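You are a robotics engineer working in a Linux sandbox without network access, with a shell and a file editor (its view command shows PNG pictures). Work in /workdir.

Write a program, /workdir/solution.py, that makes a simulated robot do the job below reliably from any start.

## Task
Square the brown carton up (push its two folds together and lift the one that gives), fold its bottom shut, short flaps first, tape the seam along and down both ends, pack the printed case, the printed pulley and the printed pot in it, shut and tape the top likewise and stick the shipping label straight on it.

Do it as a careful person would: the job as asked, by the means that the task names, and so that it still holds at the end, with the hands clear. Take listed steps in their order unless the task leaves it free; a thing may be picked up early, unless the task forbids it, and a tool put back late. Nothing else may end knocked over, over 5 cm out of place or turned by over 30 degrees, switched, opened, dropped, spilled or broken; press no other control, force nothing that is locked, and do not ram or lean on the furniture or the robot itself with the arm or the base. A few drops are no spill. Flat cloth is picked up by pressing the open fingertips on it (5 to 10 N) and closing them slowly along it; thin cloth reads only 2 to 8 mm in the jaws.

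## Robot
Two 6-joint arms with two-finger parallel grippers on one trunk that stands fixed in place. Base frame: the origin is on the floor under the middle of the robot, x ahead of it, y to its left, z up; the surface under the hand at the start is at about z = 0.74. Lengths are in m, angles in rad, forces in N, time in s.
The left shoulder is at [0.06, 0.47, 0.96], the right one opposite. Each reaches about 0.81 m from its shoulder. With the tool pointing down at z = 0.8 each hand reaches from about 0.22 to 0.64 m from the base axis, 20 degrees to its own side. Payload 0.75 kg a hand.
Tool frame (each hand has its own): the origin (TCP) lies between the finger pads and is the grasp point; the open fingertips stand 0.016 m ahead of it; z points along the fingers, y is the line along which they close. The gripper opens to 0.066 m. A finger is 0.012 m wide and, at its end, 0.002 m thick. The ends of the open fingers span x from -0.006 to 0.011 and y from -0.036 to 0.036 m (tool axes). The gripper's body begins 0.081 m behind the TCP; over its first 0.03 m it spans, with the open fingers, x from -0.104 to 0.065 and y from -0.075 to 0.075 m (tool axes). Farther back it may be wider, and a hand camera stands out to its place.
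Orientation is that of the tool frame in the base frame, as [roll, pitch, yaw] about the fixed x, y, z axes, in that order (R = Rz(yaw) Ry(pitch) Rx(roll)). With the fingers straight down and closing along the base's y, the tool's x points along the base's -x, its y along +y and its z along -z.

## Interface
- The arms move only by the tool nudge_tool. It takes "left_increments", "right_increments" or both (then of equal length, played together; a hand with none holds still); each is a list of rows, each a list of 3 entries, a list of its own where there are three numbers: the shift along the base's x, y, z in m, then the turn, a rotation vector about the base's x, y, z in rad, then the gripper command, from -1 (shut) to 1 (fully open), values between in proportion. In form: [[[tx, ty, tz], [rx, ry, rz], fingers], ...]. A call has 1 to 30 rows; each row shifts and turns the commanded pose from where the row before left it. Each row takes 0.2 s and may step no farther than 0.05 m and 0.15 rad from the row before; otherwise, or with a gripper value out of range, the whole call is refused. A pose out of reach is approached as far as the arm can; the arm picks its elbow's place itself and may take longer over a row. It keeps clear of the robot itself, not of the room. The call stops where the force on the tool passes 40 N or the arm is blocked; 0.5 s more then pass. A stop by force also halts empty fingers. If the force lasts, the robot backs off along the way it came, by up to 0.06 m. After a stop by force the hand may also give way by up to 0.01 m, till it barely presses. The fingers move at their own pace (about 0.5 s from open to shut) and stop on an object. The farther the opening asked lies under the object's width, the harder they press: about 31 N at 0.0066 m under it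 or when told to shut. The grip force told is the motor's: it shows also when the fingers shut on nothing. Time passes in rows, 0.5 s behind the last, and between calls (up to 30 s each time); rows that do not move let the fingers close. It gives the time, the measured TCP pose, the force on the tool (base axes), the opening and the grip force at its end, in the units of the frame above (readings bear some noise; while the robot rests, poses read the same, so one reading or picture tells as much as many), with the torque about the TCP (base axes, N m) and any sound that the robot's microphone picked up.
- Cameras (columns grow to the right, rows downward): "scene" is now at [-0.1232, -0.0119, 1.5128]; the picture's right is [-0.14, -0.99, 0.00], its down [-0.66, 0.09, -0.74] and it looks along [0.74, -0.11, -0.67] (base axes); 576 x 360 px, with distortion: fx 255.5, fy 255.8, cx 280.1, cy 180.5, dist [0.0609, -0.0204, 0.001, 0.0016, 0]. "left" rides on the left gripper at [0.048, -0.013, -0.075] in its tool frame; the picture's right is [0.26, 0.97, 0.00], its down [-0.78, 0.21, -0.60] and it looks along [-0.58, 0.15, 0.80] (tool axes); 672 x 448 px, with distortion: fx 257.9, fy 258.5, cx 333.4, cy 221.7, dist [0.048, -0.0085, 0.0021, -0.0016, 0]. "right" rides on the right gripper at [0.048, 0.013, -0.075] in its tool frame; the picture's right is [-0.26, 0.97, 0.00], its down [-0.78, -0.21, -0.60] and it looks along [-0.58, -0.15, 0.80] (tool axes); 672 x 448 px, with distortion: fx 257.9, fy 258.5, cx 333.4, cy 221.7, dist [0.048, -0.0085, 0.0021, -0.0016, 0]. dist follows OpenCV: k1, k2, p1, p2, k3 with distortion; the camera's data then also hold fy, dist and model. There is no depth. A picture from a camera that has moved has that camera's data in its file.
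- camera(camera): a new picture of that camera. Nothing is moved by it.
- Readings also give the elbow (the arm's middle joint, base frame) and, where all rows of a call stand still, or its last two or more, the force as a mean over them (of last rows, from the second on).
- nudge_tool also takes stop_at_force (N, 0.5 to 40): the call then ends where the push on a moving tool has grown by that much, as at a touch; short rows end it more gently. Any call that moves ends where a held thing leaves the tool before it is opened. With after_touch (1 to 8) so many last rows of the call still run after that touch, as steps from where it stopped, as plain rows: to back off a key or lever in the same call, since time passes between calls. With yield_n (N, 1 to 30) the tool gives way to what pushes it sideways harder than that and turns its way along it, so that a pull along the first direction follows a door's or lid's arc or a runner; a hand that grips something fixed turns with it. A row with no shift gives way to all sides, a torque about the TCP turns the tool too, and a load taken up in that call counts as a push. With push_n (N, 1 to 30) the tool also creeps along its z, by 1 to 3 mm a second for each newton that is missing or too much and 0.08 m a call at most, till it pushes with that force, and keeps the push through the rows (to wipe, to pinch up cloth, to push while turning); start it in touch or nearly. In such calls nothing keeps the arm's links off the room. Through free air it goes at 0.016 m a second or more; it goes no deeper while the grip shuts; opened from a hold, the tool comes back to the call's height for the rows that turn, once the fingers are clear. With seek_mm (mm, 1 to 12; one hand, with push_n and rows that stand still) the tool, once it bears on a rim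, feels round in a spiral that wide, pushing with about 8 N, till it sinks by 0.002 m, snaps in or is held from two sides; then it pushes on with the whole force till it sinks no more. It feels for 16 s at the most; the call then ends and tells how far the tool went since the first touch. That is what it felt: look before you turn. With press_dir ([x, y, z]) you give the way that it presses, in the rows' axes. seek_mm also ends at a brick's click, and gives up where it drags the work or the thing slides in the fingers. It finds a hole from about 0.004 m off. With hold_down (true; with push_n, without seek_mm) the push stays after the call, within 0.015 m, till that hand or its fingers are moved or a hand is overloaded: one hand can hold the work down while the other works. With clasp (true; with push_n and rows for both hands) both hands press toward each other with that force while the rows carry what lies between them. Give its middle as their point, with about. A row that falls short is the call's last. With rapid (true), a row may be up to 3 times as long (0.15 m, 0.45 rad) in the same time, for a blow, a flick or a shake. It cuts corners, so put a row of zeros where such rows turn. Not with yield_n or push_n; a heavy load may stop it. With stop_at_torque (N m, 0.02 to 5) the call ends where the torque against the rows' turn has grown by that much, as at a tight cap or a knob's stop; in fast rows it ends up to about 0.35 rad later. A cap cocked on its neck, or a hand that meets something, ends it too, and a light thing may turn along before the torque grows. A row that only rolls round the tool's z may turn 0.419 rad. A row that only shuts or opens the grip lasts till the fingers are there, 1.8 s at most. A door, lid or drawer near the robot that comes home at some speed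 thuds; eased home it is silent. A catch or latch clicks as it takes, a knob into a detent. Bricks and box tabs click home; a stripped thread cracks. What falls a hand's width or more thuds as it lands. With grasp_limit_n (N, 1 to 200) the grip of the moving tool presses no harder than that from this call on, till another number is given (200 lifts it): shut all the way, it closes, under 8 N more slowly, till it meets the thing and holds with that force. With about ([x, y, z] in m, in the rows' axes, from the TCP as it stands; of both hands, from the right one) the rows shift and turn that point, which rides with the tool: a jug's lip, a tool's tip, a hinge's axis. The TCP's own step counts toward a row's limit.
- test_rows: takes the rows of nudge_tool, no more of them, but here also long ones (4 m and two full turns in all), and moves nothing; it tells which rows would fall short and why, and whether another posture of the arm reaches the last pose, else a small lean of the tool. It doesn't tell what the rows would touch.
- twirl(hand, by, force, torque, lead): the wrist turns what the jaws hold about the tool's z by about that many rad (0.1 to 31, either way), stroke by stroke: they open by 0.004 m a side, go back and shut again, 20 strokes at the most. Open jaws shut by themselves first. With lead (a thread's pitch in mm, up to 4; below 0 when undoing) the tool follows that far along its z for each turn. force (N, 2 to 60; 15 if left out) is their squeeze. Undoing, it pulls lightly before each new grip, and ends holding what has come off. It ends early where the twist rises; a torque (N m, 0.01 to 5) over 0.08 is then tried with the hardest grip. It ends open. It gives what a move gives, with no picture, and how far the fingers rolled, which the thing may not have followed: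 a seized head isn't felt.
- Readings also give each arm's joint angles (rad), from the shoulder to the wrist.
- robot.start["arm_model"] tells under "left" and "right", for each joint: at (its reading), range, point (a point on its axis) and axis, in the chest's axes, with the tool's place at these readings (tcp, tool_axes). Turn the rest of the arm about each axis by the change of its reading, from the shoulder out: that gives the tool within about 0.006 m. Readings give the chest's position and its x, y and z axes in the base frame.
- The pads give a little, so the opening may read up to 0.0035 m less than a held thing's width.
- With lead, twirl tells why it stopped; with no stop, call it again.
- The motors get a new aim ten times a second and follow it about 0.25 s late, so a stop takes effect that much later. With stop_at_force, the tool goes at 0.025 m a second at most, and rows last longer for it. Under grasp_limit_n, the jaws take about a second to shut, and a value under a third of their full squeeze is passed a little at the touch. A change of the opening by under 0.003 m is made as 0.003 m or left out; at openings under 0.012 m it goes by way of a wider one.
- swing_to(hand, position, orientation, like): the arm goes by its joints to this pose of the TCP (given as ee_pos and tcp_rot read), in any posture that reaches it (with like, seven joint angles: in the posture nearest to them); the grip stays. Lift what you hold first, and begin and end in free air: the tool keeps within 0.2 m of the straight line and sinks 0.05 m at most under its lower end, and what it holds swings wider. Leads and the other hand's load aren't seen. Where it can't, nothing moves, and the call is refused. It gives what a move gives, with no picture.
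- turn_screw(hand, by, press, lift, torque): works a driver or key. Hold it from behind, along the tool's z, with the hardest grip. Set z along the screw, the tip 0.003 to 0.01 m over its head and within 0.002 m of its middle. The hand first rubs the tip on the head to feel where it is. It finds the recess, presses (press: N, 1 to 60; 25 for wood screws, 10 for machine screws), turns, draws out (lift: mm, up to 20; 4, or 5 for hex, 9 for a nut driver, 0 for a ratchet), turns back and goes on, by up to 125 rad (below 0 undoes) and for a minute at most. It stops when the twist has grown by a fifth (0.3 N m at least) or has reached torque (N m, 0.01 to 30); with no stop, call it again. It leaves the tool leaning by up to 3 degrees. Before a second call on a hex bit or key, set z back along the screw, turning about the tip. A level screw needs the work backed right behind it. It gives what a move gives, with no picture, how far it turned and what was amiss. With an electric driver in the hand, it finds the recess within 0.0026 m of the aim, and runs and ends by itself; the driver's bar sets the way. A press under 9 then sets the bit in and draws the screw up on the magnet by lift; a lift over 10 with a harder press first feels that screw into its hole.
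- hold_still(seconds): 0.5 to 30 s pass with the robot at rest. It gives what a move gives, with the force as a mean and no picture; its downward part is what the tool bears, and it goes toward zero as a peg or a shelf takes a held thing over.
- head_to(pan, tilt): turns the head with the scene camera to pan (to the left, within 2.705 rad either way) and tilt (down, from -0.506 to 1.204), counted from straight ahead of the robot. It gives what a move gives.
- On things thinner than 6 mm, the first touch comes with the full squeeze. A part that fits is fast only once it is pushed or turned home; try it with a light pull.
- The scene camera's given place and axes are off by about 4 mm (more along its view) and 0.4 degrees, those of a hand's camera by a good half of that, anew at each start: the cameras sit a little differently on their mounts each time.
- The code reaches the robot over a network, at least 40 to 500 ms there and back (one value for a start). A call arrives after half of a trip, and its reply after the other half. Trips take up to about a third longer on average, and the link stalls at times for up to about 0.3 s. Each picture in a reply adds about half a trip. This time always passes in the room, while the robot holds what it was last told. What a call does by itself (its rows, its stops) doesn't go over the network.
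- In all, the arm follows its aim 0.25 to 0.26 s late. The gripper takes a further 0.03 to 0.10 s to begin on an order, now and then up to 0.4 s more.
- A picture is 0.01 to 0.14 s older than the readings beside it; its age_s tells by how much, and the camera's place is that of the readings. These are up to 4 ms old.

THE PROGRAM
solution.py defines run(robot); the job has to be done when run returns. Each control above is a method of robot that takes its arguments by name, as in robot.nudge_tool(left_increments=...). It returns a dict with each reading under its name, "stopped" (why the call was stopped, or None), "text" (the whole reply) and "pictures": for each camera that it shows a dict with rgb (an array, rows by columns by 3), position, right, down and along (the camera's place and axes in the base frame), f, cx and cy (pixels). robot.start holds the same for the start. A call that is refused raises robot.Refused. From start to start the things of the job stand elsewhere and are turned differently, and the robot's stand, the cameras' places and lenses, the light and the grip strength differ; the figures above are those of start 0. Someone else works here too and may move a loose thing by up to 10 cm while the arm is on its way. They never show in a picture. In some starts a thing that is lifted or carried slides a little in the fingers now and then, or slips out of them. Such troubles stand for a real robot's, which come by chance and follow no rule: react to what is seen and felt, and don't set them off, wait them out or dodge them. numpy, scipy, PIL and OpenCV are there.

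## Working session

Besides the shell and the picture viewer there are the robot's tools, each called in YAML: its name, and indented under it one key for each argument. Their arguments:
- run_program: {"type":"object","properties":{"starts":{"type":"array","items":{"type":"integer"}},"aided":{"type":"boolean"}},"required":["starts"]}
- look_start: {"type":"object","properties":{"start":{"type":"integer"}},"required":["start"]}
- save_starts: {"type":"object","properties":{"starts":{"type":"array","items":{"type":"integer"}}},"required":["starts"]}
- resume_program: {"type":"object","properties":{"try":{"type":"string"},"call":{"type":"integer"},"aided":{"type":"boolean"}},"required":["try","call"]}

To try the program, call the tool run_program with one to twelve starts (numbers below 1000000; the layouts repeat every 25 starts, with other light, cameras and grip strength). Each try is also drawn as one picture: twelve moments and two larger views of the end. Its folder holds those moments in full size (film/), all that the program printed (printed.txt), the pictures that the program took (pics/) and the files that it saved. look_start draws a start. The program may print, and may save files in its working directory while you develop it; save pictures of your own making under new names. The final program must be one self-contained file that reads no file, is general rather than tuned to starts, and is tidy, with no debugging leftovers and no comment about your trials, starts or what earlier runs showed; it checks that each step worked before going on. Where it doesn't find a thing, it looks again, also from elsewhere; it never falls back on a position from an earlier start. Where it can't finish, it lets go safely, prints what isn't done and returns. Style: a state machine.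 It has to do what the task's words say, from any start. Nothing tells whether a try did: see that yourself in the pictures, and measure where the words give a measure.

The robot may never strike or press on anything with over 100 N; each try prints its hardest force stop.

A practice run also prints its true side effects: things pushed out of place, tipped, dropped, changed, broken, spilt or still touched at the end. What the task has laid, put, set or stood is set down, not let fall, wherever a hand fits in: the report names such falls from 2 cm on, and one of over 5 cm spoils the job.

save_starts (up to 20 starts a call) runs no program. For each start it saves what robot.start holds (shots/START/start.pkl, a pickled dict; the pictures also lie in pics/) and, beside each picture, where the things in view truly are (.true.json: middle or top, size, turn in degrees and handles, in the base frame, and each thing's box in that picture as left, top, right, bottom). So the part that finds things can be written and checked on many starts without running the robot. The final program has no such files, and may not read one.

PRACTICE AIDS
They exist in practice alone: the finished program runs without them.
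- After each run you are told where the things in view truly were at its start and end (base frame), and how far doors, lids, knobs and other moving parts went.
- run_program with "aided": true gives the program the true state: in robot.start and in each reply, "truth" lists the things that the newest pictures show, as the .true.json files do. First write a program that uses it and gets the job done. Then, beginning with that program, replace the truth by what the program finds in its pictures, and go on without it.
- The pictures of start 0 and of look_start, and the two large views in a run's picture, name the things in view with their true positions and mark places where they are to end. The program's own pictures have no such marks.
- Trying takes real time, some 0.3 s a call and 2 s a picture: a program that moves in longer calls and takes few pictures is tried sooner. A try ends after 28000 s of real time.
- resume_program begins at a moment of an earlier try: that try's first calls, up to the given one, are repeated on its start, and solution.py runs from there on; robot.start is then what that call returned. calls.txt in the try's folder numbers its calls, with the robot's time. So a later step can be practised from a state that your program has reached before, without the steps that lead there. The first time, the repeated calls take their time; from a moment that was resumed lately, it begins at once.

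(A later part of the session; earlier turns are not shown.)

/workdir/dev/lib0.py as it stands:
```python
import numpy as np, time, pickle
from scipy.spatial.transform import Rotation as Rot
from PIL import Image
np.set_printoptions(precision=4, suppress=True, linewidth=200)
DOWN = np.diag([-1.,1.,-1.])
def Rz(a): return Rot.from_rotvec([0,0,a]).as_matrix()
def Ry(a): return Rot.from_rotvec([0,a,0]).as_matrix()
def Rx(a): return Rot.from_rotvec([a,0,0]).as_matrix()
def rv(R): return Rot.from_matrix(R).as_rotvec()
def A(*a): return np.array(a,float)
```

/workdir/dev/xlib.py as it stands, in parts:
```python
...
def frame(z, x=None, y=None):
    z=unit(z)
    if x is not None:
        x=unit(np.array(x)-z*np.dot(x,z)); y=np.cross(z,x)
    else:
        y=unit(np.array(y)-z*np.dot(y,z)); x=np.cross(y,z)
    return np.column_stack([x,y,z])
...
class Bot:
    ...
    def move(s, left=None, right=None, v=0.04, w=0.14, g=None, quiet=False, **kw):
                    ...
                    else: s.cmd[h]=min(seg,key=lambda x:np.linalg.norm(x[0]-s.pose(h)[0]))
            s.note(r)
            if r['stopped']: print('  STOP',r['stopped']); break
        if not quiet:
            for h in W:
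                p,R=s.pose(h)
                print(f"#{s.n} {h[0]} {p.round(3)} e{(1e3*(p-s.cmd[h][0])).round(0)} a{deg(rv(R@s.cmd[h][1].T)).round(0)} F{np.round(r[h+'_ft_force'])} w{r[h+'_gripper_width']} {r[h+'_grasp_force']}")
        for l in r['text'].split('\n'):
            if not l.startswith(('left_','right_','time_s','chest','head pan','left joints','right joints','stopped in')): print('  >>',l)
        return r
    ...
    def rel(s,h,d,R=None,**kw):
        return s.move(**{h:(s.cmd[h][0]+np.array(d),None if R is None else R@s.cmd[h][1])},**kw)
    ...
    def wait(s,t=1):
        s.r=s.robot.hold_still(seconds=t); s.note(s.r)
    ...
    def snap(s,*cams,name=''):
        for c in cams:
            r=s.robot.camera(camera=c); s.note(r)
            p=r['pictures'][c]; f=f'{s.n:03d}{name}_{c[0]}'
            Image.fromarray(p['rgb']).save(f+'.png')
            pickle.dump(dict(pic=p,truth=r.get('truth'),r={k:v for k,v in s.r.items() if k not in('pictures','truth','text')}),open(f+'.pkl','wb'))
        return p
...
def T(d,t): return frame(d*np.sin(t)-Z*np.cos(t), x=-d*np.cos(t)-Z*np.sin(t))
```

```bash
cd /workdir; sed -i "s/'right joints','stopped in'))/'right joints','stopped in','stops so far'))/" dev/xlib.py; cat > solution.py <<'EOF'
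exec(open('/workdir/dev/xlib.py').read())
def run(robot):
    b=Bot(robot,('007_start1',21))
    u=A(0,-1,0); v=X
    def th(tag=''): print(tag,b.n,b.r['time_s'],b.T['left wall']['now'],b.T['brown carton']['centre'],b.T['brown carton']['tilt'],b.T['brown carton']['yaw'])
    b.rel('right',0.16*u-0.02*Z,quiet=True); th('released')
    b.rel('right',0.02*u+0.1*Z,quiet=True); th()
    b.wait(5); th('waited')
    c=A(*b.T['brown carton']['centre']); Hn=c+0.11*u; t0=rad(b.T['left wall']['now'])
    # straddle the upper right corner
    def Rs(t): return frame(-u*np.sin(t)-Z*np.cos(t), x=-X)
    def corner(t,r=0.152): return Hn+r*(np.cos(t)*u+np.sin(t)*Z)
    R=Rs(rad(55))
    b.move(right=(corner(t0)-0.06*R[:,2],R))
    b.move(right=(corner(t0)-0.0*R[:,2],R),v=0.02); th()
    b.snap('scene')
    for a in (60,75,88):
        R=Rs(rad(50)); b.move(right=(corner(rad(a),0.14),R),v=0.02); th()
    b.snap('scene')
    b.rel('left',-0.10*u+0.12*Z); th('left gone')
    for a in (100,115,130,145):
        R=Rs(rad(50-(a-90)*0.4)); b.move(right=(corner(rad(a),0.142),R),v=0.02); th()
    b.snap('scene')
    for a in (130,115,100,90):
        R=Rs(rad(50-(a-90)*0.4)); b.move(right=(corner(rad(a),0.16),R),v=0.02); th()
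    b.rel('right',0.1*u+0.08*Z,quiet=True); th('released')
    b.wait(5); th('waited')
    b.snap('scene')
EOF
```

```text
(no output)
```

resume_program:
  try: "runs/007_start1"
  call: 21
  aided: true

```text
start 1: the program ran to its end; ended at 60 s after 23 calls; force stops 2, the hardest at 40 N; side effects: pc goods was pushed out of place; picture: runs/009_start1/film.png
truly, at the start (base frame, m): brown carton middle [0.452, -0.015, 0.742], turned -88.0 degrees; printed case middle [0.542, 0.395, 0.763], turned -153.0 degrees; brown carton inside top [0.407, -0.016, 0.818], turned -88.0 degrees; printed pulley middle [0.576, 0.306, 0.764], turned -159.0 degrees; printed pot middle [0.609, 0.218, 0.769], turned -159.0 degrees; shipping label middle [0.654, -0.294, 0.815], turned -97.0 degrees; brown carton back bottom flap middle [0.368, -0.168, 0.751], turned to 0.0 degrees (shut 90.0, open 0.0); brown carton back wall middle [0.457, -0.165, 0.751], turned to 178.0 degrees (shut 90.0, open 0.0); brown carton front bottom flap middle [0.363, -0.018, 0.742], turned to 0.0 degrees (shut 90.0, open 0.0); brown carton left bottom flap middle [0.366, 0.017, 0.748], turned to 0.0 degrees (shut 90.0, open 0.0); brown carton left wall middle [0.451, 0.02, 0.748], turned to 2.0 degrees (shut 90.0, open 0.0); parts board middle [0.576, 0.306, 0.744], turned -159.0 degrees; brown carton back top flap middle [0.546, -0.162, 0.751], turned to 0.0 degrees (shut 90.0, open 0.0); brown carton left top flap middle [0.535, 0.023, 0.748], turned to 0.0 degrees (shut 90.0, open 0.0); brown carton front top flap middle [0.541, -0.012, 0.742], turned to 0.0 degrees (shut 90.0, open 0.0)
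truly, at the end (base frame, m): brown carton middle [0.52, 0.216, 0.747], turned -105.0 degrees; printed case middle [0.546, 0.486, 0.763], turned -130.0 degrees; brown carton inside top [0.476, 0.224, 0.824], turned -105.0 degrees; printed pulley middle [0.611, 0.417, 0.764], turned -137.0 degrees; printed pot middle [0.675, 0.348, 0.769], turned -138.0 degrees; shipping label middle [0.654, -0.294, 0.815], turned -97.0 degrees; brown carton left bottom flap middle [0.448, 0.278, 0.784], turned to -1.3 degrees (shut 90.0, open 0.0); brown carton left wall middle [0.53, 0.256, 0.783], turned to 24.3 degrees (shut 90.0, open 0.0); brown carton front bottom flap middle [0.434, 0.239, 0.748], turned to 1.3 degrees (shut 90.0, open 0.0); brown carton left top flap middle [0.612, 0.233, 0.783], turned to 1.1 degrees (shut 90.0, open 0.0); brown carton back bottom flap middle [0.398, 0.105, 0.806], turned to 0.0 degrees (shut 90.0, open 0.0); brown carton back wall middle [0.483, 0.081, 0.806], turned to 155.7 degrees (shut 90.0, open 0.0); brown carton back top flap middle [0.569, 0.058, 0.806], turned to 0.0 degrees (shut 90.0, open 0.0); brown carton right bottom flap middle [0.391, 0.064, 0.77], turned to 0.2 degrees (shut 90.0, open 0.0); brown carton right wall middle [0.473, 0.042, 0.77], turned to 24.3 degrees (shut 90.0, open 0.0); brown carton right top flap middle [0.555, 0.02, 0.77], turned to -0.0 degrees (shut 90.0, open 0.0)
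truly, parts that move: brown carton back bottom flap turns from 90 (shut) to 0 (open) degrees: 0 at the start, 0 to 0 on the way, 0 at the end; brown carton back wall turns from 90 (shut) to 0 (open) degrees: 178 at the start, 84 to 178 on the way, 155.7 at the end; brown carton front bottom flap turns from 90 (shut) to 0 (open) degrees: 0 at the start, 0 to 3.2 on the way, 1.3 at the end; brown carton left bottom flap turns from 90 (shut) to 0 (open) degrees: 0 at the start, -2.4 to 0 on the way, -1.3 at the end; brown carton left wall turns from 90 (shut) to 0 (open) degrees: 2 at the start, 2 to 96 on the way, 24.3 at the end; brown carton back top flap turns from 90 (shut) to 0 (open) degrees: 0 at the start, 0 to 0 on the way, 0 at the end; brown carton left top flap turns from 90 (shut) to 0 (open) degrees: 0 at the start, 0 to 4.1 on the way, 1.1 at the end; brown carton front top flap turns from 90 (shut) to 0 (open) degrees: 0 at the start, -0.7 to 0.1 on the way, -0.2 at the end
released 22 25.7 33.7 [0.459, 0.013, 0.742] 0 -87.0
 23 27.0 33.7 [0.459, 0.013, 0.742] 0 -87.0
waited 24 32.6 33.7 [0.459, 0.013, 0.742] 0 -87.0
#25 r [ 0.456 -0.271  0.866] e[-3.  1.  5.] a[-1. -1.  0.] F[2. 0. 5.] w0.0661 0.1
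#26 r [ 0.453 -0.226  0.827] e[-6. -3.  0.] a[-1.  1. -0.] F[-7. -3.  4.] w0.0661 0.0
 26 37.0 33.7 [0.459, 0.013, 0.742] 0 -87.0
#28 r [ 0.451 -0.173  0.845] e[ -8.  -6. -18.] a[-1.  2. -0.] F[-1. -2. -5.] w0.0661 0.0
 28 38.8 40.3 [0.459, 0.014, 0.742] 0 -87.0
#29 r [ 0.458 -0.149  0.859] e[ -1. -16. -18.] a[-2.  2. -1.] F[ -2. -14.  -2.] w0.0661 0.4
 29 39.9 50.2 [0.464, 0.018, 0.744] 1 -87.0
#30 r [ 0.471 -0.133  0.876] e[ 12. -31.  -6.] a[-2. -1. -2.] F[ -9. -30.   8.] w0.0661 0.5
 30 41.0 54.7 [0.474, 0.026, 0.748] 4 -85.0
#32 l [0.474 0.233 0.869] e[26. 30.  2.] a[-0.  1.  2.] F[10. -3. -3.] w0.0661 0.0
left gone 32 42.8 54.9 [0.467, 0.049, 0.75] 4 -89.0
#33 r [ 0.456 -0.077  0.881] e[-3. -5. -1.] a[-1.  1. -0.] F[-9. -8.  4.] w0.0661 0.1
 33 43.9 54.6 [0.479, 0.076, 0.75] 4 -95.0
#34 r [ 0.458 -0.041  0.871] e[-2. -4.  0.] a[-1.  0. -1.] F[-10.  -9.   2.] w0.0661 0.0
 34 45.0 51.7 [0.502, 0.115, 0.746] 2 -103.0
#35 r [ 0.461 -0.01   0.852] e[ 2. -5.  1.] a[-0.  1. -2.] F[-11. -12.   3.] w0.0661 0.2
 35 46.0 32.9 [0.525, 0.171, 0.753] 5 -106.0
#36 r [0.458 0.016 0.822] e[-1. -3. -1.] a[-1.  0. -1.] F[-12. -12.   2.] w0.0661 0.5
 36 47.1 6.7 [0.525, 0.22, 0.764] 11 -106.0
#38 r [0.453 0.002 0.838] e[ -6.  -4. -26.] a[-3.  2.  0.] F[13. 12. -4.] w0.0661 0.0
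 38 48.9 26.3 [0.52, 0.216, 0.746] 3 -105.0
#39 r [ 0.454 -0.031  0.863] e[ -6.  -1. -24.] a[-3.  2.  0.] F[11.  9. -2.] w0.0661 0.0
 39 50.3 24.3 [0.52, 0.216, 0.747] 3 -105.0
#40 r [ 0.455 -0.069  0.88 ] e[ -4.   0. -19.] a[-2.  2. -0.] F[10.  8. -4.] w0.0661 0.1
 40 51.6 24.3 [0.52, 0.216, 0.747] 3 -105.0
#41 r [ 0.457 -0.097  0.884] e[ -2.   0. -18.] a[-2.  1. -0.] F[10.  6. -4.] w0.0661 0.0
 41 52.7 24.3 [0.52, 0.216, 0.747] 3 -105.0
released 42 54.2 24.3 [0.52, 0.216, 0.747] 3 -105.0
waited 43 59.8 24.3 [0.52, 0.216, 0.747] 3 -105.0
```

```bash
cd /workdir; cat > solution.py <<'EOF'
exec(open('/workdir/dev/xlib.py').read())
def run(robot):
    b=Bot(robot,('007_start1',21))
    u=A(0,-1,0); v=X
    def th(tag=''): print(tag,b.n,b.r['time_s'],b.T['left wall']['now'],b.T['brown carton']['centre'],b.T['brown carton']['tilt'],b.T['brown carton']['yaw'])
    b.wait(20); th('held')
    c=A(*b.T['brown carton']['centre']); Hn=c+0.11*u
    def arc(angs,r=0.135):
        out=[]
        for a in angs:
            t=rad(a); R=T(-u,rad(10+a*0.3))
            out.append((Hn+r*(np.cos(t)*u+np.sin(t)*Z)-R@A(-0.006,0,0.016),R))
        return out
    for k in range(4):
        b.move(right=arc([90,75,60,45,30]),quiet=True); b.rel('right',0.03*u,quiet=True); th('released')
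        if k==0: b.wait(10); th('waited')
        b.move(right=arc([30,45,60,75,90,102]),v=0.03); th('pushed')
    b.move(right=arc([90,75,60,45,30]),quiet=True); b.rel('right',0.03*u,quiet=True); th('released')
EOF
```

```text
(no output)
```

resume_program:
  try: "runs/007_start1"
  call: 21
  aided: true

```text
start 1: the program ran to its end; ended at 79 s after 16 calls; force stops 0; side effects: none; picture: runs/010_start1/film.png
truly, at the start (base frame, m): brown carton middle [0.452, -0.015, 0.742], turned -88.0 degrees; printed case middle [0.542, 0.395, 0.763], turned -153.0 degrees; brown carton inside top [0.407, -0.016, 0.818], turned -88.0 degrees; printed pulley middle [0.576, 0.306, 0.764], turned -159.0 degrees; printed pot middle [0.609, 0.218, 0.769], turned -159.0 degrees; shipping label middle [0.654, -0.294, 0.815], turned -97.0 degrees; brown carton back bottom flap middle [0.368, -0.168, 0.751], turned to 0.0 degrees (shut 90.0, open 0.0); brown carton back wall middle [0.457, -0.165, 0.751], turned to 178.0 degrees (shut 90.0, open 0.0); brown carton front bottom flap middle [0.363, -0.018, 0.742], turned to 0.0 degrees (shut 90.0, open 0.0); brown carton left bottom flap middle [0.366, 0.017, 0.748], turned to 0.0 degrees (shut 90.0, open 0.0); brown carton left wall middle [0.451, 0.02, 0.748], turned to 2.0 degrees (shut 90.0, open 0.0); parts board middle [0.576, 0.306, 0.744], turned -159.0 degrees; brown carton back top flap middle [0.546, -0.162, 0.751], turned to 0.0 degrees (shut 90.0, open 0.0); brown carton left top flap middle [0.535, 0.023, 0.748], turned to 0.0 degrees (shut 90.0, open 0.0); brown carton front top flap middle [0.541, -0.012, 0.742], turned to 0.0 degrees (shut 90.0, open 0.0)
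truly, at the end (base frame, m): brown carton middle [0.455, 0.013, 0.742], turned -90.0 degrees; printed case middle [0.542, 0.395, 0.763], turned -153.0 degrees; brown carton inside top [0.41, 0.013, 0.818], turned -90.0 degrees; printed pulley middle [0.576, 0.306, 0.764], turned -159.0 degrees; printed pot middle [0.609, 0.218, 0.769], turned -159.0 degrees; shipping label middle [0.654, -0.294, 0.815], turned -97.0 degrees; brown carton left wall middle [0.454, 0.062, 0.787], turned to 33.6 degrees (shut 90.0, open 0.0); brown carton left top flap middle [0.539, 0.062, 0.787], turned to 0.0 degrees (shut 90.0, open 0.0); brown carton right wall middle [0.456, -0.16, 0.784], turned to 33.6 degrees (shut 90.0, open 0.0); brown carton left bottom flap middle [0.369, 0.061, 0.787], turned to 0.0 degrees (shut 90.0, open 0.0); brown carton right bottom flap middle [0.371, -0.161, 0.784], turned to -0.0 degrees (shut 90.0, open 0.0); brown carton back wall middle [0.456, -0.112, 0.829], turned to 146.4 degrees (shut 90.0, open 0.0); brown carton front top flap middle [0.543, 0.014, 0.742], turned to 0.2 degrees (shut 90.0, open 0.0); brown carton right top flap middle [0.541, -0.16, 0.784], turned to -0.0 degrees (shut 90.0, open 0.0); brown carton back bottom flap middle [0.367, -0.112, 0.829], turned to 0.0 degrees (shut 90.0, open 0.0); brown carton back top flap middle [0.544, -0.111, 0.829], turned to 0.0 degrees (shut 90.0, open 0.0)
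truly, parts that move: brown carton back bottom flap turns from 90 (shut) to 0 (open) degrees: 0 at the start, 0 to 0 on the way, 0 at the end; brown carton back wall turns from 90 (shut) to 0 (open) degrees: 178 at the start, 84 to 178 on the way, 146.4 at the end; brown carton front bottom flap turns from 90 (shut) to 0 (open) degrees: 0 at the start, 0 to 1.3 on the way, 1.1 at the end; brown carton left bottom flap turns from 90 (shut) to 0 (open) degrees: 0 at the start, 0 to 0 on the way, 0 at the end; brown carton left wall turns from 90 (shut) to 0 (open) degrees: 2 at the start, 2 to 96 on the way, 33.6 at the end; brown carton back top flap turns from 90 (shut) to 0 (open) degrees: 0 at the start, 0 to 0 on the way, 0 at the end; brown carton left top flap turns from 90 (shut) to 0 (open) degrees: 0 at the start, 0 to 0 on the way, 0 at the end; brown carton front top flap turns from 90 (shut) to 0 (open) degrees: 0 at the start, 0 to 0.2 on the way, 0.2 at the end
held 22 44.7 47.2 [0.458, 0.02, 0.79] 26 -87.0
released 24 47.4 33.6 [0.455, 0.013, 0.742] 0 -90.0
waited 25 58.1 33.6 [0.455, 0.013, 0.742] 0 -90.0
#26 r [ 0.454 -0.08   0.927] e[-4. -4. -3.] a[-1.  1. -0.] F[-9. -6.  1.] w0.0661 0.1
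pushed 26 60.8 33.6 [0.455, 0.013, 0.742] 0 -90.0
released 28 63.4 33.6 [0.455, 0.013, 0.742] 0 -90.0
#29 r [ 0.454 -0.081  0.926] e[-4. -5. -4.] a[-0.  1. -0.] F[-8. -6.  2.] w0.0661 0.2
pushed 29 66.1 33.6 [0.455, 0.013, 0.742] 0 -90.0
released 31 68.6 33.6 [0.455, 0.013, 0.742] 0 -90.0
#32 r [ 0.455 -0.081  0.927] e[-3. -4. -3.] a[-1.  1. -0.] F[-10.  -6.   1.] w0.0661 0.2
pushed 32 71.3 33.6 [0.455, 0.013, 0.742] 0 -90.0
released 34 73.9 33.6 [0.455, 0.013, 0.742] 0 -90.0
#35 r [ 0.455 -0.082  0.927] e[-3. -5. -3.] a[-1.  0. -0.] F[-8. -6.  1.] w0.0661 0.1
pushed 35 76.5 33.6 [0.455, 0.013, 0.742] 0 -90.0
released 37 79.1 33.6 [0.455, 0.013, 0.742] 0 -90.0
```

```bash
cd /workdir; cat > solution.py <<'EOF'
exec(open('/workdir/dev/xlib.py').read())
def run(robot):
    b=Bot(robot,('009_start1',23))
    u=A(0,-1,0); v=X
    def th(tag=''): print(tag,b.n,b.r['time_s'],b.T['left wall']['now'],b.T['brown carton']['centre'],b.T['brown carton']['tilt'],b.T['brown carton']['yaw'])
    c=A(*b.T['brown carton']['centre']); Hn=c+0.11*u
    def arc(angs,r=0.12):
        out=[]
        for a in angs:
            t=rad(a); R=T(-u,rad(70))
            out.append((Hn+r*(np.cos(t)*u+np.sin(t)*Z)-R@A(0,0,0.016)+0.005*Z,R))
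        return out
    p,R=arc([25])[0]
    b.move(right=[(p+0.04*u+0.05*Z,R),(p+0.04*u,R),(p,R)])
    for k,hold in enumerate([0,0,5,20]):
        b.move(right=arc([30,45,60,75,90,98]),v=0.02); th('pushed')
        if k==0: b.snap('scene','right')
        if hold: b.wait(hold); th('held')
        b.move(right=arc([90,75,60,45,30,25]),quiet=True,v=0.02); th('released')
EOF
```

```text
(no output)
```

resume_program:
  try: "runs/009_start1"
  call: 23
  aided: true

```text
start 1: the program ran to its end; ended at 78 s after 13 calls; force stops 0; side effects: none; picture: runs/011_start1/film.png
truly, at the start (base frame, m): brown carton middle [0.452, -0.015, 0.742], turned -88.0 degrees; printed case middle [0.542, 0.395, 0.763], turned -153.0 degrees; brown carton inside top [0.407, -0.016, 0.818], turned -88.0 degrees; printed pulley middle [0.576, 0.306, 0.764], turned -159.0 degrees; printed pot middle [0.609, 0.218, 0.769], turned -159.0 degrees; shipping label middle [0.654, -0.294, 0.815], turned -97.0 degrees; brown carton back bottom flap middle [0.368, -0.168, 0.751], turned to 0.0 degrees (shut 90.0, open 0.0); brown carton back wall middle [0.457, -0.165, 0.751], turned to 178.0 degrees (shut 90.0, open 0.0); brown carton front bottom flap middle [0.363, -0.018, 0.742], turned to 0.0 degrees (shut 90.0, open 0.0); brown carton left bottom flap middle [0.366, 0.017, 0.748], turned to 0.0 degrees (shut 90.0, open 0.0); brown carton left wall middle [0.451, 0.02, 0.748], turned to 2.0 degrees (shut 90.0, open 0.0); parts board middle [0.576, 0.306, 0.744], turned -159.0 degrees; brown carton back top flap middle [0.546, -0.162, 0.751], turned to 0.0 degrees (shut 90.0, open 0.0); brown carton left top flap middle [0.535, 0.023, 0.748], turned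 to 0.0 degrees (shut 90.0, open 0.0); brown carton front top flap middle [0.541, -0.012, 0.742], turned to 0.0 degrees (shut 90.0, open 0.0)
truly, at the end (base frame, m): brown carton middle [0.458, 0.014, 0.742], turned -89.0 degrees; printed case middle [0.542, 0.395, 0.763], turned -153.0 degrees; brown carton inside top [0.414, 0.014, 0.818], turned -89.0 degrees; printed pot middle [0.609, 0.218, 0.769], turned -159.0 degrees; shipping label middle [0.654, -0.294, 0.815], turned -97.0 degrees; brown carton right wall middle [0.46, -0.159, 0.784], turned to 33.8 degrees (shut 90.0, open 0.0); brown carton left wall middle [0.458, 0.063, 0.787], turned to 33.8 degrees (shut 90.0, open 0.0); brown carton right bottom flap middle [0.375, -0.16, 0.784], turned to 0.3 degrees (shut 90.0, open 0.0); brown carton left top flap middle [0.543, 0.064, 0.787], turned to 0.0 degrees (shut 90.0, open 0.0); brown carton back wall middle [0.46, -0.11, 0.829], turned to 146.2 degrees (shut 90.0, open 0.0); brown carton right top flap middle [0.545, -0.158, 0.784], turned to -0.0 degrees (shut 90.0, open 0.0); brown carton back bottom flap middle [0.371, -0.111, 0.829], turned to 0.0 degrees (shut 90.0, open 0.0); brown carton left bottom flap middle [0.373, 0.062, 0.787], turned to 0.0 degrees (shut 90.0, open 0.0); brown carton front top flap middle [0.547, 0.015, 0.742], turned to 0.1 degrees (shut 90.0, open 0.0); brown carton back top flap middle [0.549, -0.109, 0.829], turned to 0.0 degrees (shut 90.0, open 0.0); brown carton front bottom flap middle [0.37, 0.013, 0.742], turned to 1.0 degrees (shut 90.0, open 0.0)
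truly, parts that move: brown carton back bottom flap turns from 90 (shut) to 0 (open) degrees: 0 at the start, 0 to 0 on the way, 0 at the end; brown carton back wall turns from 90 (shut) to 0 (open) degrees: 178 at the start, 84 to 178 on the way, 146.2 at the end; brown carton front bottom flap turns from 90 (shut) to 0 (open) degrees: 0 at the start, 0 to 1.3 on the way, 1 at the end; brown carton left bottom flap turns from 90 (shut) to 0 (open) degrees: 0 at the start, 0 to 0 on the way, 0 at the end; brown carton left wall turns from 90 (shut) to 0 (open) degrees: 2 at the start, 2 to 96 on the way, 33.8 at the end; brown carton back top flap turns from 90 (shut) to 0 (open) degrees: 0 at the start, 0 to 0 on the way, 0 at the end; brown carton left top flap turns from 90 (shut) to 0 (open) degrees: 0 at the start, 0 to 0 on the way, 0 at the end; brown carton front top flap turns from 90 (shut) to 0 (open) degrees: 0 at the start, 0 to 0.1 on the way, 0.1 at the end
#24 r [ 0.455 -0.224  0.807] e[-4. -3.  4.] a[ 0.  0. -0.] F[-7. -1.  5.] w0.0661 0.0
#25 r [ 0.454 -0.099  0.865] e[-5. -4. -6.] a[-0.  1. -0.] F[-6. -4.  1.] w0.0661 0.0
pushed 25 31.7 41.8 [0.458, 0.025, 0.797] 31 -88.0
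released 28 35.2 33.8 [0.455, 0.014, 0.742] 0 -90.0
#29 r [ 0.455 -0.099  0.866] e[-4. -4. -5.] a[-0.  1. -0.] F[-6. -4.  3.] w0.0661 0.1
pushed 29 37.9 41.0 [0.459, 0.025, 0.798] 31 -88.0
released 30 40.6 33.8 [0.456, 0.014, 0.742] 0 -90.0
#31 r [ 0.455 -0.099  0.866] e[-4. -4. -5.] a[-0.  1. -0.] F[-6. -5.  1.] w0.0661 0.1
pushed 31 43.2 40.7 [0.459, 0.025, 0.798] 31 -88.0
held 32 48.9 40.7 [0.459, 0.026, 0.798] 31 -88.0
released 33 51.6 33.8 [0.457, 0.014, 0.742] 0 -90.0
#34 r [ 0.455 -0.099  0.865] e[-4. -4. -6.] a[-0.  1. -0.] F[-6. -5.  1.] w0.0661 0.2
pushed 34 54.3 40.5 [0.459, 0.025, 0.797] 31 -88.0
held 35 74.9 40.4 [0.459, 0.025, 0.799] 32 -89.0
released 36 77.6 33.8 [0.458, 0.014, 0.742] 0 -89.0
```

```bash
cd /workdir; ls; ls runs; cat dev/lib0.py; cat dev/xlib.py; cat dev/kin.py; cat solution.py
```

```text
dev
pics
runs
shots
solution.py
start0
003_start0
004_start0
005_start0
005_start1
005_start2
005_start3
006_start1
007_start1
008_start101
008_start26
008_start51
008_start76
009_start1
010_start1
011_start1
import numpy as np, time, pickle
from scipy.spatial.transform import Rotation as Rot
from PIL import Image
np.set_printoptions(precision=4, suppress=True, linewidth=200)
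DOWN = np.diag([-1.,1.,-1.])
def Rz(a): return Rot.from_rotvec([0,0,a]).as_matrix()
def Ry(a): return Rot.from_rotvec([0,a,0]).as_matrix()
def Rx(a): return Rot.from_rotvec([a,0,0]).as_matrix()
def rv(R): return Rot.from_matrix(R).as_rotvec()
def A(*a): return np.array(a,float)
exec(open('/workdir/dev/lib0.py').read()); exec(open('/workdir/dev/kin.py').read())
import glob
H=('left','right'); rad=np.radians; deg=np.degrees
def unit(v): v=np.array(v,float); return v/np.linalg.norm(v)
def frame(z, x=None, y=None):
    z=unit(z)
    if x is not None:
        x=unit(np.array(x)-z*np.dot(x,z)); y=np.cross(z,x)
    else:
        y=unit(np.array(y)-z*np.dot(y,z)); x=np.cross(y,z)
    return np.column_stack([x,y,z])
def rot(ax,a): return Rot.from_rotvec(unit(ax)*a).as_matrix()
Z=A(0,0,1); X=A(1,0,0); Y=A(0,1,0)
class Bot:
    def __init__(s, robot, resume=None):
        s.robot=robot; s.r=robot.start; s.n=0; s.hist={}; s.T={}; s.v={}; s.pics={}
        if resume:
            d=pickle.load(open(f'/workdir/runs/{resume[0]}/state.pkl','rb'))
            s.n=resume[1]; s.hist={k:v for k,v in d.items() if k<=s.n}
            s.cmd,s.g,s.model,s.v,s.T=pickle.loads(d[s.n])
        else:
            s.cmd={h:s.pose(h) for h in H}; s.g={h:1 for h in H}; s.model=robot.start['arm_model']
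        s.K={h:Kin(s.model[h],A(0,0,0.96)) for h in H}
        s.note(s.r, 0)
    def note(s,r,inc=1):
        s.n+=inc
        for t in r.get('truth',[]): s.T[t['name'].replace('brown carton ','')]=t
        s.seen={t['name'].replace('brown carton ','') for t in r.get('truth',[])}
        s.save()
    def save(s):
        s.hist[s.n]=pickle.dumps((s.cmd,s.g,s.model,s.v,s.T))
        pickle.dump(s.hist,open('state.pkl','wb'))
    def pose(s,h): return np.array(s.r[h+'_ee_pos']), Rot.from_euler('xyz', s.r[h+'_tcp_rot']).as_matrix()
    def q(s,h): return np.array(s.r[h+'_joint angles'])[Kin.IDX]
    def move(s, left=None, right=None, v=0.04, w=0.14, g=None, quiet=False, **kw):
        W={h:x for h,x in (('left',left),('right',right)) if x is not None}
        for h in W:
            if isinstance(W[h],tuple): W[h]=[W[h]]
        if g: s.g.update(g)
        for h in (g or {}):
            if h not in W: W[h]=[(None,None)]
        m=max(len(x) for x in W.values())
        cur={h:s.cmd[h] for h in W}; P={h:[] for h in W}
        for k in range(m):
            tg={}; n=1
            for h in W:
                p,R=W[h][min(k,len(W[h])-1)]
                tg[h]=(cur[h][0] if p is None else np.array(p,float), cur[h][1] if R is None else R)
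                n=int(max(n,np.ceil(np.linalg.norm(tg[h][0]-cur[h][0])/v-1e-6),np.ceil(np.linalg.norm(rv(tg[h][1]@cur[h][1].T))/w-1e-6)))
            for h in W:
                d=tg[h][0]-cur[h][0]; a=rv(tg[h][1]@cur[h][1].T)
                P[h]+=[(cur[h][0]+d*(i+1)/n, Rot.from_rotvec(a*(i+1)/n).as_matrix()@cur[h][1]) for i in range(n)]
                cur[h]=tg[h]
        for h in W:
            q=s.q(h); bad=0; el=9; wr=9
            for p,R in P[h]:
                q,e=s.K[h].ik(p,R,q); bad=max(bad,e); el=min(el,q[2]); wr=min(wr,abs(q[4]))
            if bad>1e-3 or el<0.55 or wr<0.15: print('  !! IK',h,round(bad,4),'elbow',round(el,2),'wrist',round(wr,2),q.round(2))
        N=len(P[next(iter(W))])
        for i in range(0,N,30):
            rows={}
            for h in W:
                pp=[s.cmd[h]]+P[h][i:i+30]
                rows[h+'_increments']=[[[float(x) for x in b[0]-a[0]],[float(x) for x in rv(b[1]@a[1].T)],s.g[h]] for a,b in zip(pp,pp[1:])]
            s.r=r=s.robot.nudge_tool(**rows,**kw)
            for h in W:
                seg=[s.cmd[h]]+P[h][i:i+30]
                s.cmd[h]=seg[-1]
                if r['stopped']:
                    if 'measured one' in r['stopped']: s.cmd[h]=s.pose(h)
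                    else: s.cmd[h]=min(seg,key=lambda x:np.linalg.norm(x[0]-s.pose(h)[0]))
            s.note(r)
            if r['stopped']: print('  STOP',r['stopped']); break
        if not quiet:
            for h in W:
                p,R=s.pose(h)
                print(f"#{s.n} {h[0]} {p.round(3)} e{(1e3*(p-s.cmd[h][0])).round(0)} a{deg(rv(R@s.cmd[h][1].T)).round(0)} F{np.round(r[h+'_ft_force'])} w{r[h+'_gripper_width']} {r[h+'_grasp_force']}")
        for l in r['text'].split('\n'):
            if not l.startswith(('left_','right_','time_s','chest','head pan','left joints','right joints','stopped in','stops so far')): print('  >>',l)
        return r
    def settle(s, left=None, right=None, n=2, tol=0.002):
        W={h:x for h,x in (('left',left),('right',right)) if x is not None}
        s.move(**W)
        for _ in range(n):
            E={h:(W[h][0]-s.pose(h)[0]) for h in W}
            if max(np.linalg.norm(e) for e in E.values())<tol: break
            s.move(**{h:(s.cmd[h][0]+E[h],None) for h in W})
    def rel(s,h,d,R=None,**kw):
        return s.move(**{h:(s.cmd[h][0]+np.array(d),None if R is None else R@s.cmd[h][1])},**kw)
    def grip(s,h,g,**kw): return s.move(g={h:g},**kw)
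    def wait(s,t=1):
        s.r=s.robot.hold_still(seconds=t); s.note(s.r)
    def head(s,pan,tilt):
        s.r=s.robot.head_to(pan=pan,tilt=tilt); s.note(s.r)
    def snap(s,*cams,name=''):
        for c in cams:
            r=s.robot.camera(camera=c); s.note(r)
            p=r['pictures'][c]; f=f'{s.n:03d}{name}_{c[0]}'
            Image.fromarray(p['rgb']).save(f+'.png')
            pickle.dump(dict(pic=p,truth=r.get('truth'),r={k:v for k,v in s.r.items() if k not in('pictures','truth','text')}),open(f+'.pkl','wb'))
        return p
    def state(s):
        o=f'   #{s.n} t={s.r["time_s"]} '
        for k,t in s.T.items():
            if k not in s.seen: continue
            if 'now' in t: o+=''.join(w[0] if w!='back' else 'k' for w in k.split()).upper()+f"={t['now']:.0f} "
            elif k.startswith(('brown','red tape')) or 'tape' in k: o+=f"[{k} {t.get('centre')} y{t.get('yaw')} t{t.get('tilt')}] "
        print(o)
def variant(n):
    import os
    for k in range(100):
        try:
            os.close(os.open(f'/tmp/var_{k}',os.O_CREAT|os.O_EXCL)); return k%n
        except FileExistsError: pass
def T(d,t): return frame(d*np.sin(t)-Z*np.cos(t), x=-d*np.cos(t)-Z*np.sin(t))
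class Kin:
    """Forward and inverse kinematics of one arm, from robot.start['arm_model']."""
    IDX = [0, 1, 3, 4, 5, 6]
    def __init__(s, m, chest):
        i = s.IDX
        s.q0 = np.array(m['at'])[i]; s.lim = np.array(m['range'])[i]
        s.pt = np.array(m['point'])[i] + chest; s.ax = np.array(m['axis'])[i]
        s.ax /= np.linalg.norm(s.ax, axis=1)[:, None]
        s.p0 = np.array(m['tcp']) + chest
        s.R0 = Rot.from_matrix(np.array(m['tool_axes']).T).as_matrix()
        s.K = [np.array([[0,-a[2],a[1]],[a[2],0,-a[0]],[-a[1],a[0],0]]) for a in s.ax]
        s.K2 = [k@k for k in s.K]
    def chain(s, q):
        R = np.eye(3); t = np.zeros(3); P = []; X = []
        for j in range(6):
            P.append(R@s.pt[j]+t); X.append(R@s.ax[j])
            a = q[j]-s.q0[j]
            Rj = np.eye(3)+np.sin(a)*s.K[j]+(1-np.cos(a))*s.K2[j]
            t = t+R@(s.pt[j]-Rj@s.pt[j]); R = R@Rj
        return R@s.p0+t, R@s.R0, np.array(P), np.array(X)
    def fk(s, q): return s.chain(q)[:2]
    def jac(s, q):
        p, R, P, X = s.chain(q)
        return np.vstack([np.cross(X, p-P).T, X.T])
    def ik(s, p, R, q, n=40):
        q = np.array(q, float)
        for _ in range(n):
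            pc, Rc, P, X = s.chain(q)
            e = np.r_[p-pc, 0.2*rv(R@Rc.T)]
            if np.linalg.norm(e) < 1e-5: break
            J = np.vstack([np.cross(X, pc-P).T, 0.2*X.T])
            d = J.T@np.linalg.solve(J@J.T+1e-5*np.eye(6), e)
            q = np.clip(q+d*min(1, 0.3/max(1e-9,np.abs(d).max())), s.lim[:,0], s.lim[:,1])
        return q, np.linalg.norm(e)
exec(open('/workdir/dev/xlib.py').read())
def run(robot):
    b=Bot(robot,('009_start1',23))
    u=A(0,-1,0); v=X
    def th(tag=''): print(tag,b.n,b.r['time_s'],b.T['left wall']['now'],b.T['brown carton']['centre'],b.T['brown carton']['tilt'],b.T['brown carton']['yaw'])
    c=A(*b.T['brown carton']['centre']); Hn=c+0.11*u
    def arc(angs,r=0.12):
        out=[]
        for a in angs:
            t=rad(a); R=T(-u,rad(70))
            out.append((Hn+r*(np.cos(t)*u+np.sin(t)*Z)-R@A(0,0,0.016)+0.005*Z,R))
        return out
    p,R=arc([25])[0]
    b.move(right=[(p+0.04*u+0.05*Z,R),(p+0.04*u,R),(p,R)])
    for k,hold in enumerate([0,0,5,20]):
        b.move(right=arc([30,45,60,75,90,98]),v=0.02); th('pushed')
        if k==0: b.snap('scene','right')
        if hold: b.wait(hold); th('held')
        b.move(right=arc([90,75,60,45,30,25]),quiet=True,v=0.02); th('released')
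```

View /workdir/start0/pics/000_scene.png

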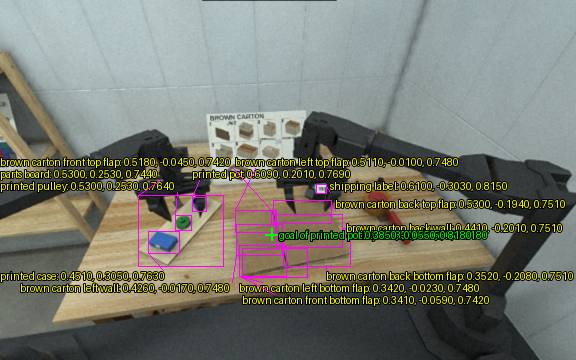

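```bash
cd /workdir; ls runs/007_start1 runs/007_start1/film runs/004_start0 runs/003_start0 runs/006_start1 pics; cat shots/0/pics/000_scene.true.json | head -c 5000
```

```text
pics:

runs/003_start0:
calls.txt
film
film.png
gun1.png
gun2.png
gun3.png
gun4.png
label1.png
label2.png
parts.png
pics
printed.txt
sheet1.png
sheet2.png
sheet3.png
solution.py

runs/004_start0:
calls.txt
film
film.png
n1.png
n2.png
n3.png
pics
printed.txt
solution.py

runs/006_start1:
003_l.pkl
003_l.png
005_l.pkl
005_l.png
006_r.pkl
006_r.png
008_l.pkl
008_l.png
010_l.pkl
010_l.png
011_s.pkl
011_s.png
calls.txt
film
film.png
pics
printed.txt
solution.py
state.pkl

runs/007_start1:
005_l.pkl
005_l.png
006_r.pkl
006_r.png
007_s.pkl
007_s.png
010_l.pkl
010_l.png
011_r.pkl
011_r.png
014_s.pkl
014_s.png
017_s.pkl
017_s.png
020_s.pkl
020_s.png
022_l.pkl
022_l.png
023_r.pkl
023_r.png
024_s.pkl
024_s.png
027_s.pkl
027_s.png
calls.txt
film
film.png
pics
printed.txt
solution.py
state.pkl

runs/007_start1/film:
00_0s.png
01_6s.png
02_8s.png
03_8s.png
04_14s.png
05_14s.png
06_17s.png
07_21s.png
08_25s.png
09_25s.png
10_29s.png
11_30s.png
{"time_s": 0.0, "things": [{"name": "brown carton", "centre": [0.429, -0.052, 0.742], "size": [0.22, 0.101, 0.004], "yaw": -85.0, "tilt": 0, "foot_top_z": [0.74, 0.743]}, {"name": "printed case", "centre": [0.451, 0.305, 0.763], "size": [0.081, 0.053, 0.028], "yaw": -118.0, "tilt": 0, "foot_top_z": [0.749, 0.777], "box": [148, 231, 179, 253]}, {"name": "brown carton inside", "top": [0.385, -0.055, 0.818], "size": [0.208, 0.138], "yaw": -85.0}, {"name": "printed pulley", "centre": [0.53, 0.253, 0.764], "size": [0.052, 0.052, 0.03], "yaw": -124.0, "tilt": 0, "foot_top_z": [0.749, 0.779], "box": [175, 215, 191, 230]}, {"name": "printed pot", "centre": [0.609, 0.201, 0.769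], "size": [0.054, 0.053, 0.04], "yaw": -124.0, "tilt": 0, "foot_top_z": [0.749, 0.789], "box": [192, 197, 206, 211]}, {"name": "shipping label", "centre": [0.61, -0.303, 0.815], "size": [0.076, 0.114, 0.0], "yaw": -103.0, "tilt": 0, "foot_top_z": [0.814, 0.816], "box": [316, 184, 326, 193]}, {"name": "brown carton left bottom flap", "centre": [0.342, -0.023, 0.748], "handles": [[0.314, -0.05, 0.749]], "moves": "turns", "axis": [0.08, -1.0, 0.03], "pivot": [0.38, -0.02, 0.748], "now": 0.0, "shut_open": [90.0, 0.0], "box": [239, 245, 286, 276]}, {"name": "brown carton back bottom flap", "centre": [0.352, -0.208, 0.751], "handles": [[0.326, -0.246, 0.751]], "moves": "turns", "axis": [0.08, -1.0, 0.0], "pivot": [0.391, -0.205, 0.751], "now": 0.0, "shut_open": [90.0, 0.0], "box": [283, 235, 350, 266]}, {"name": "brown carton left wall", "centre": [0.426, -0.017, 0.748], "moves": "turns", "axis": [-1.0, -0.08, 0.0], "pivot": [0.432, -0.091, 0.749], "now": 2.0, "shut_open": [90.0, 0.0], "box": [236, 224, 282, 255]}, {"name": "brown carton front bottom flap", "centre": [0.341, -0.059, 0.742], "handles": [[0.308, -0.026, 0.742]], "moves": "turns", "axis": [-0.08, 1.0, 0.0], "pivot": [0.379, -0.056, 0.742], "now": 0.0, "shut_open": [90.0, 0.0], "box": [242, 248, 307, 277]}, {"name": "parts board", "centre": [0.53, 0.253, 0.744], "size": [0.13, 0.3, 0.009], "yaw": -124.0, "tilt": 0, "foot_top_z": [0.74, 0.749], "box": [138, 195, 223, 266]}, {"name": "brown carton back wall", "centre": [0.441, -0.201, 0.751], "moves": "turns", "axis": [-1.0, -0.08, 0.0], "pivot": [0.45, -0.311, 0.749], "now": 178.0, "shut_open": [90.0, 0.0], "box": [276, 214, 342, 247]}, {"name": "brown carton left top flap", "centre": [0.511, -0.01, 0.748], "handles": [[0.541, -0.008, 0.748]], "moves": "turns", "axis":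 [-0.08, 1.0, -0.03], "pivot": [0.473, -0.013, 0.748], "now": 0.0, "shut_open": [90.0, 0.0], "box": [235, 210, 275, 232]}, {"name": "brown carton front top flap", "centre": [0.518, -0.045, 0.742], "handles": [[0.547, -0.042, 0.742]], "moves": "turns", "axis": [0.08, -1.0, 0.0], "pivot": [0.48, -0.048, 0.742], "now": 0.0, "shut_open": [90.0, 0.0], "box": [271, 210, 276, 224]}, {"name": "brown carton back top flap", "centre": [0.53, -0.194, 0.751], "handles": [[0.559, -0.192, 0.751]], "moves": "turns", "axis": [-0.08, 1.0, 0.0], "pivot": [0.492, -0.197, 0.751], "now": 0.0, "shut_open": [90.0, 0.0], "box": [273, 200, 331, 223]}]}
```

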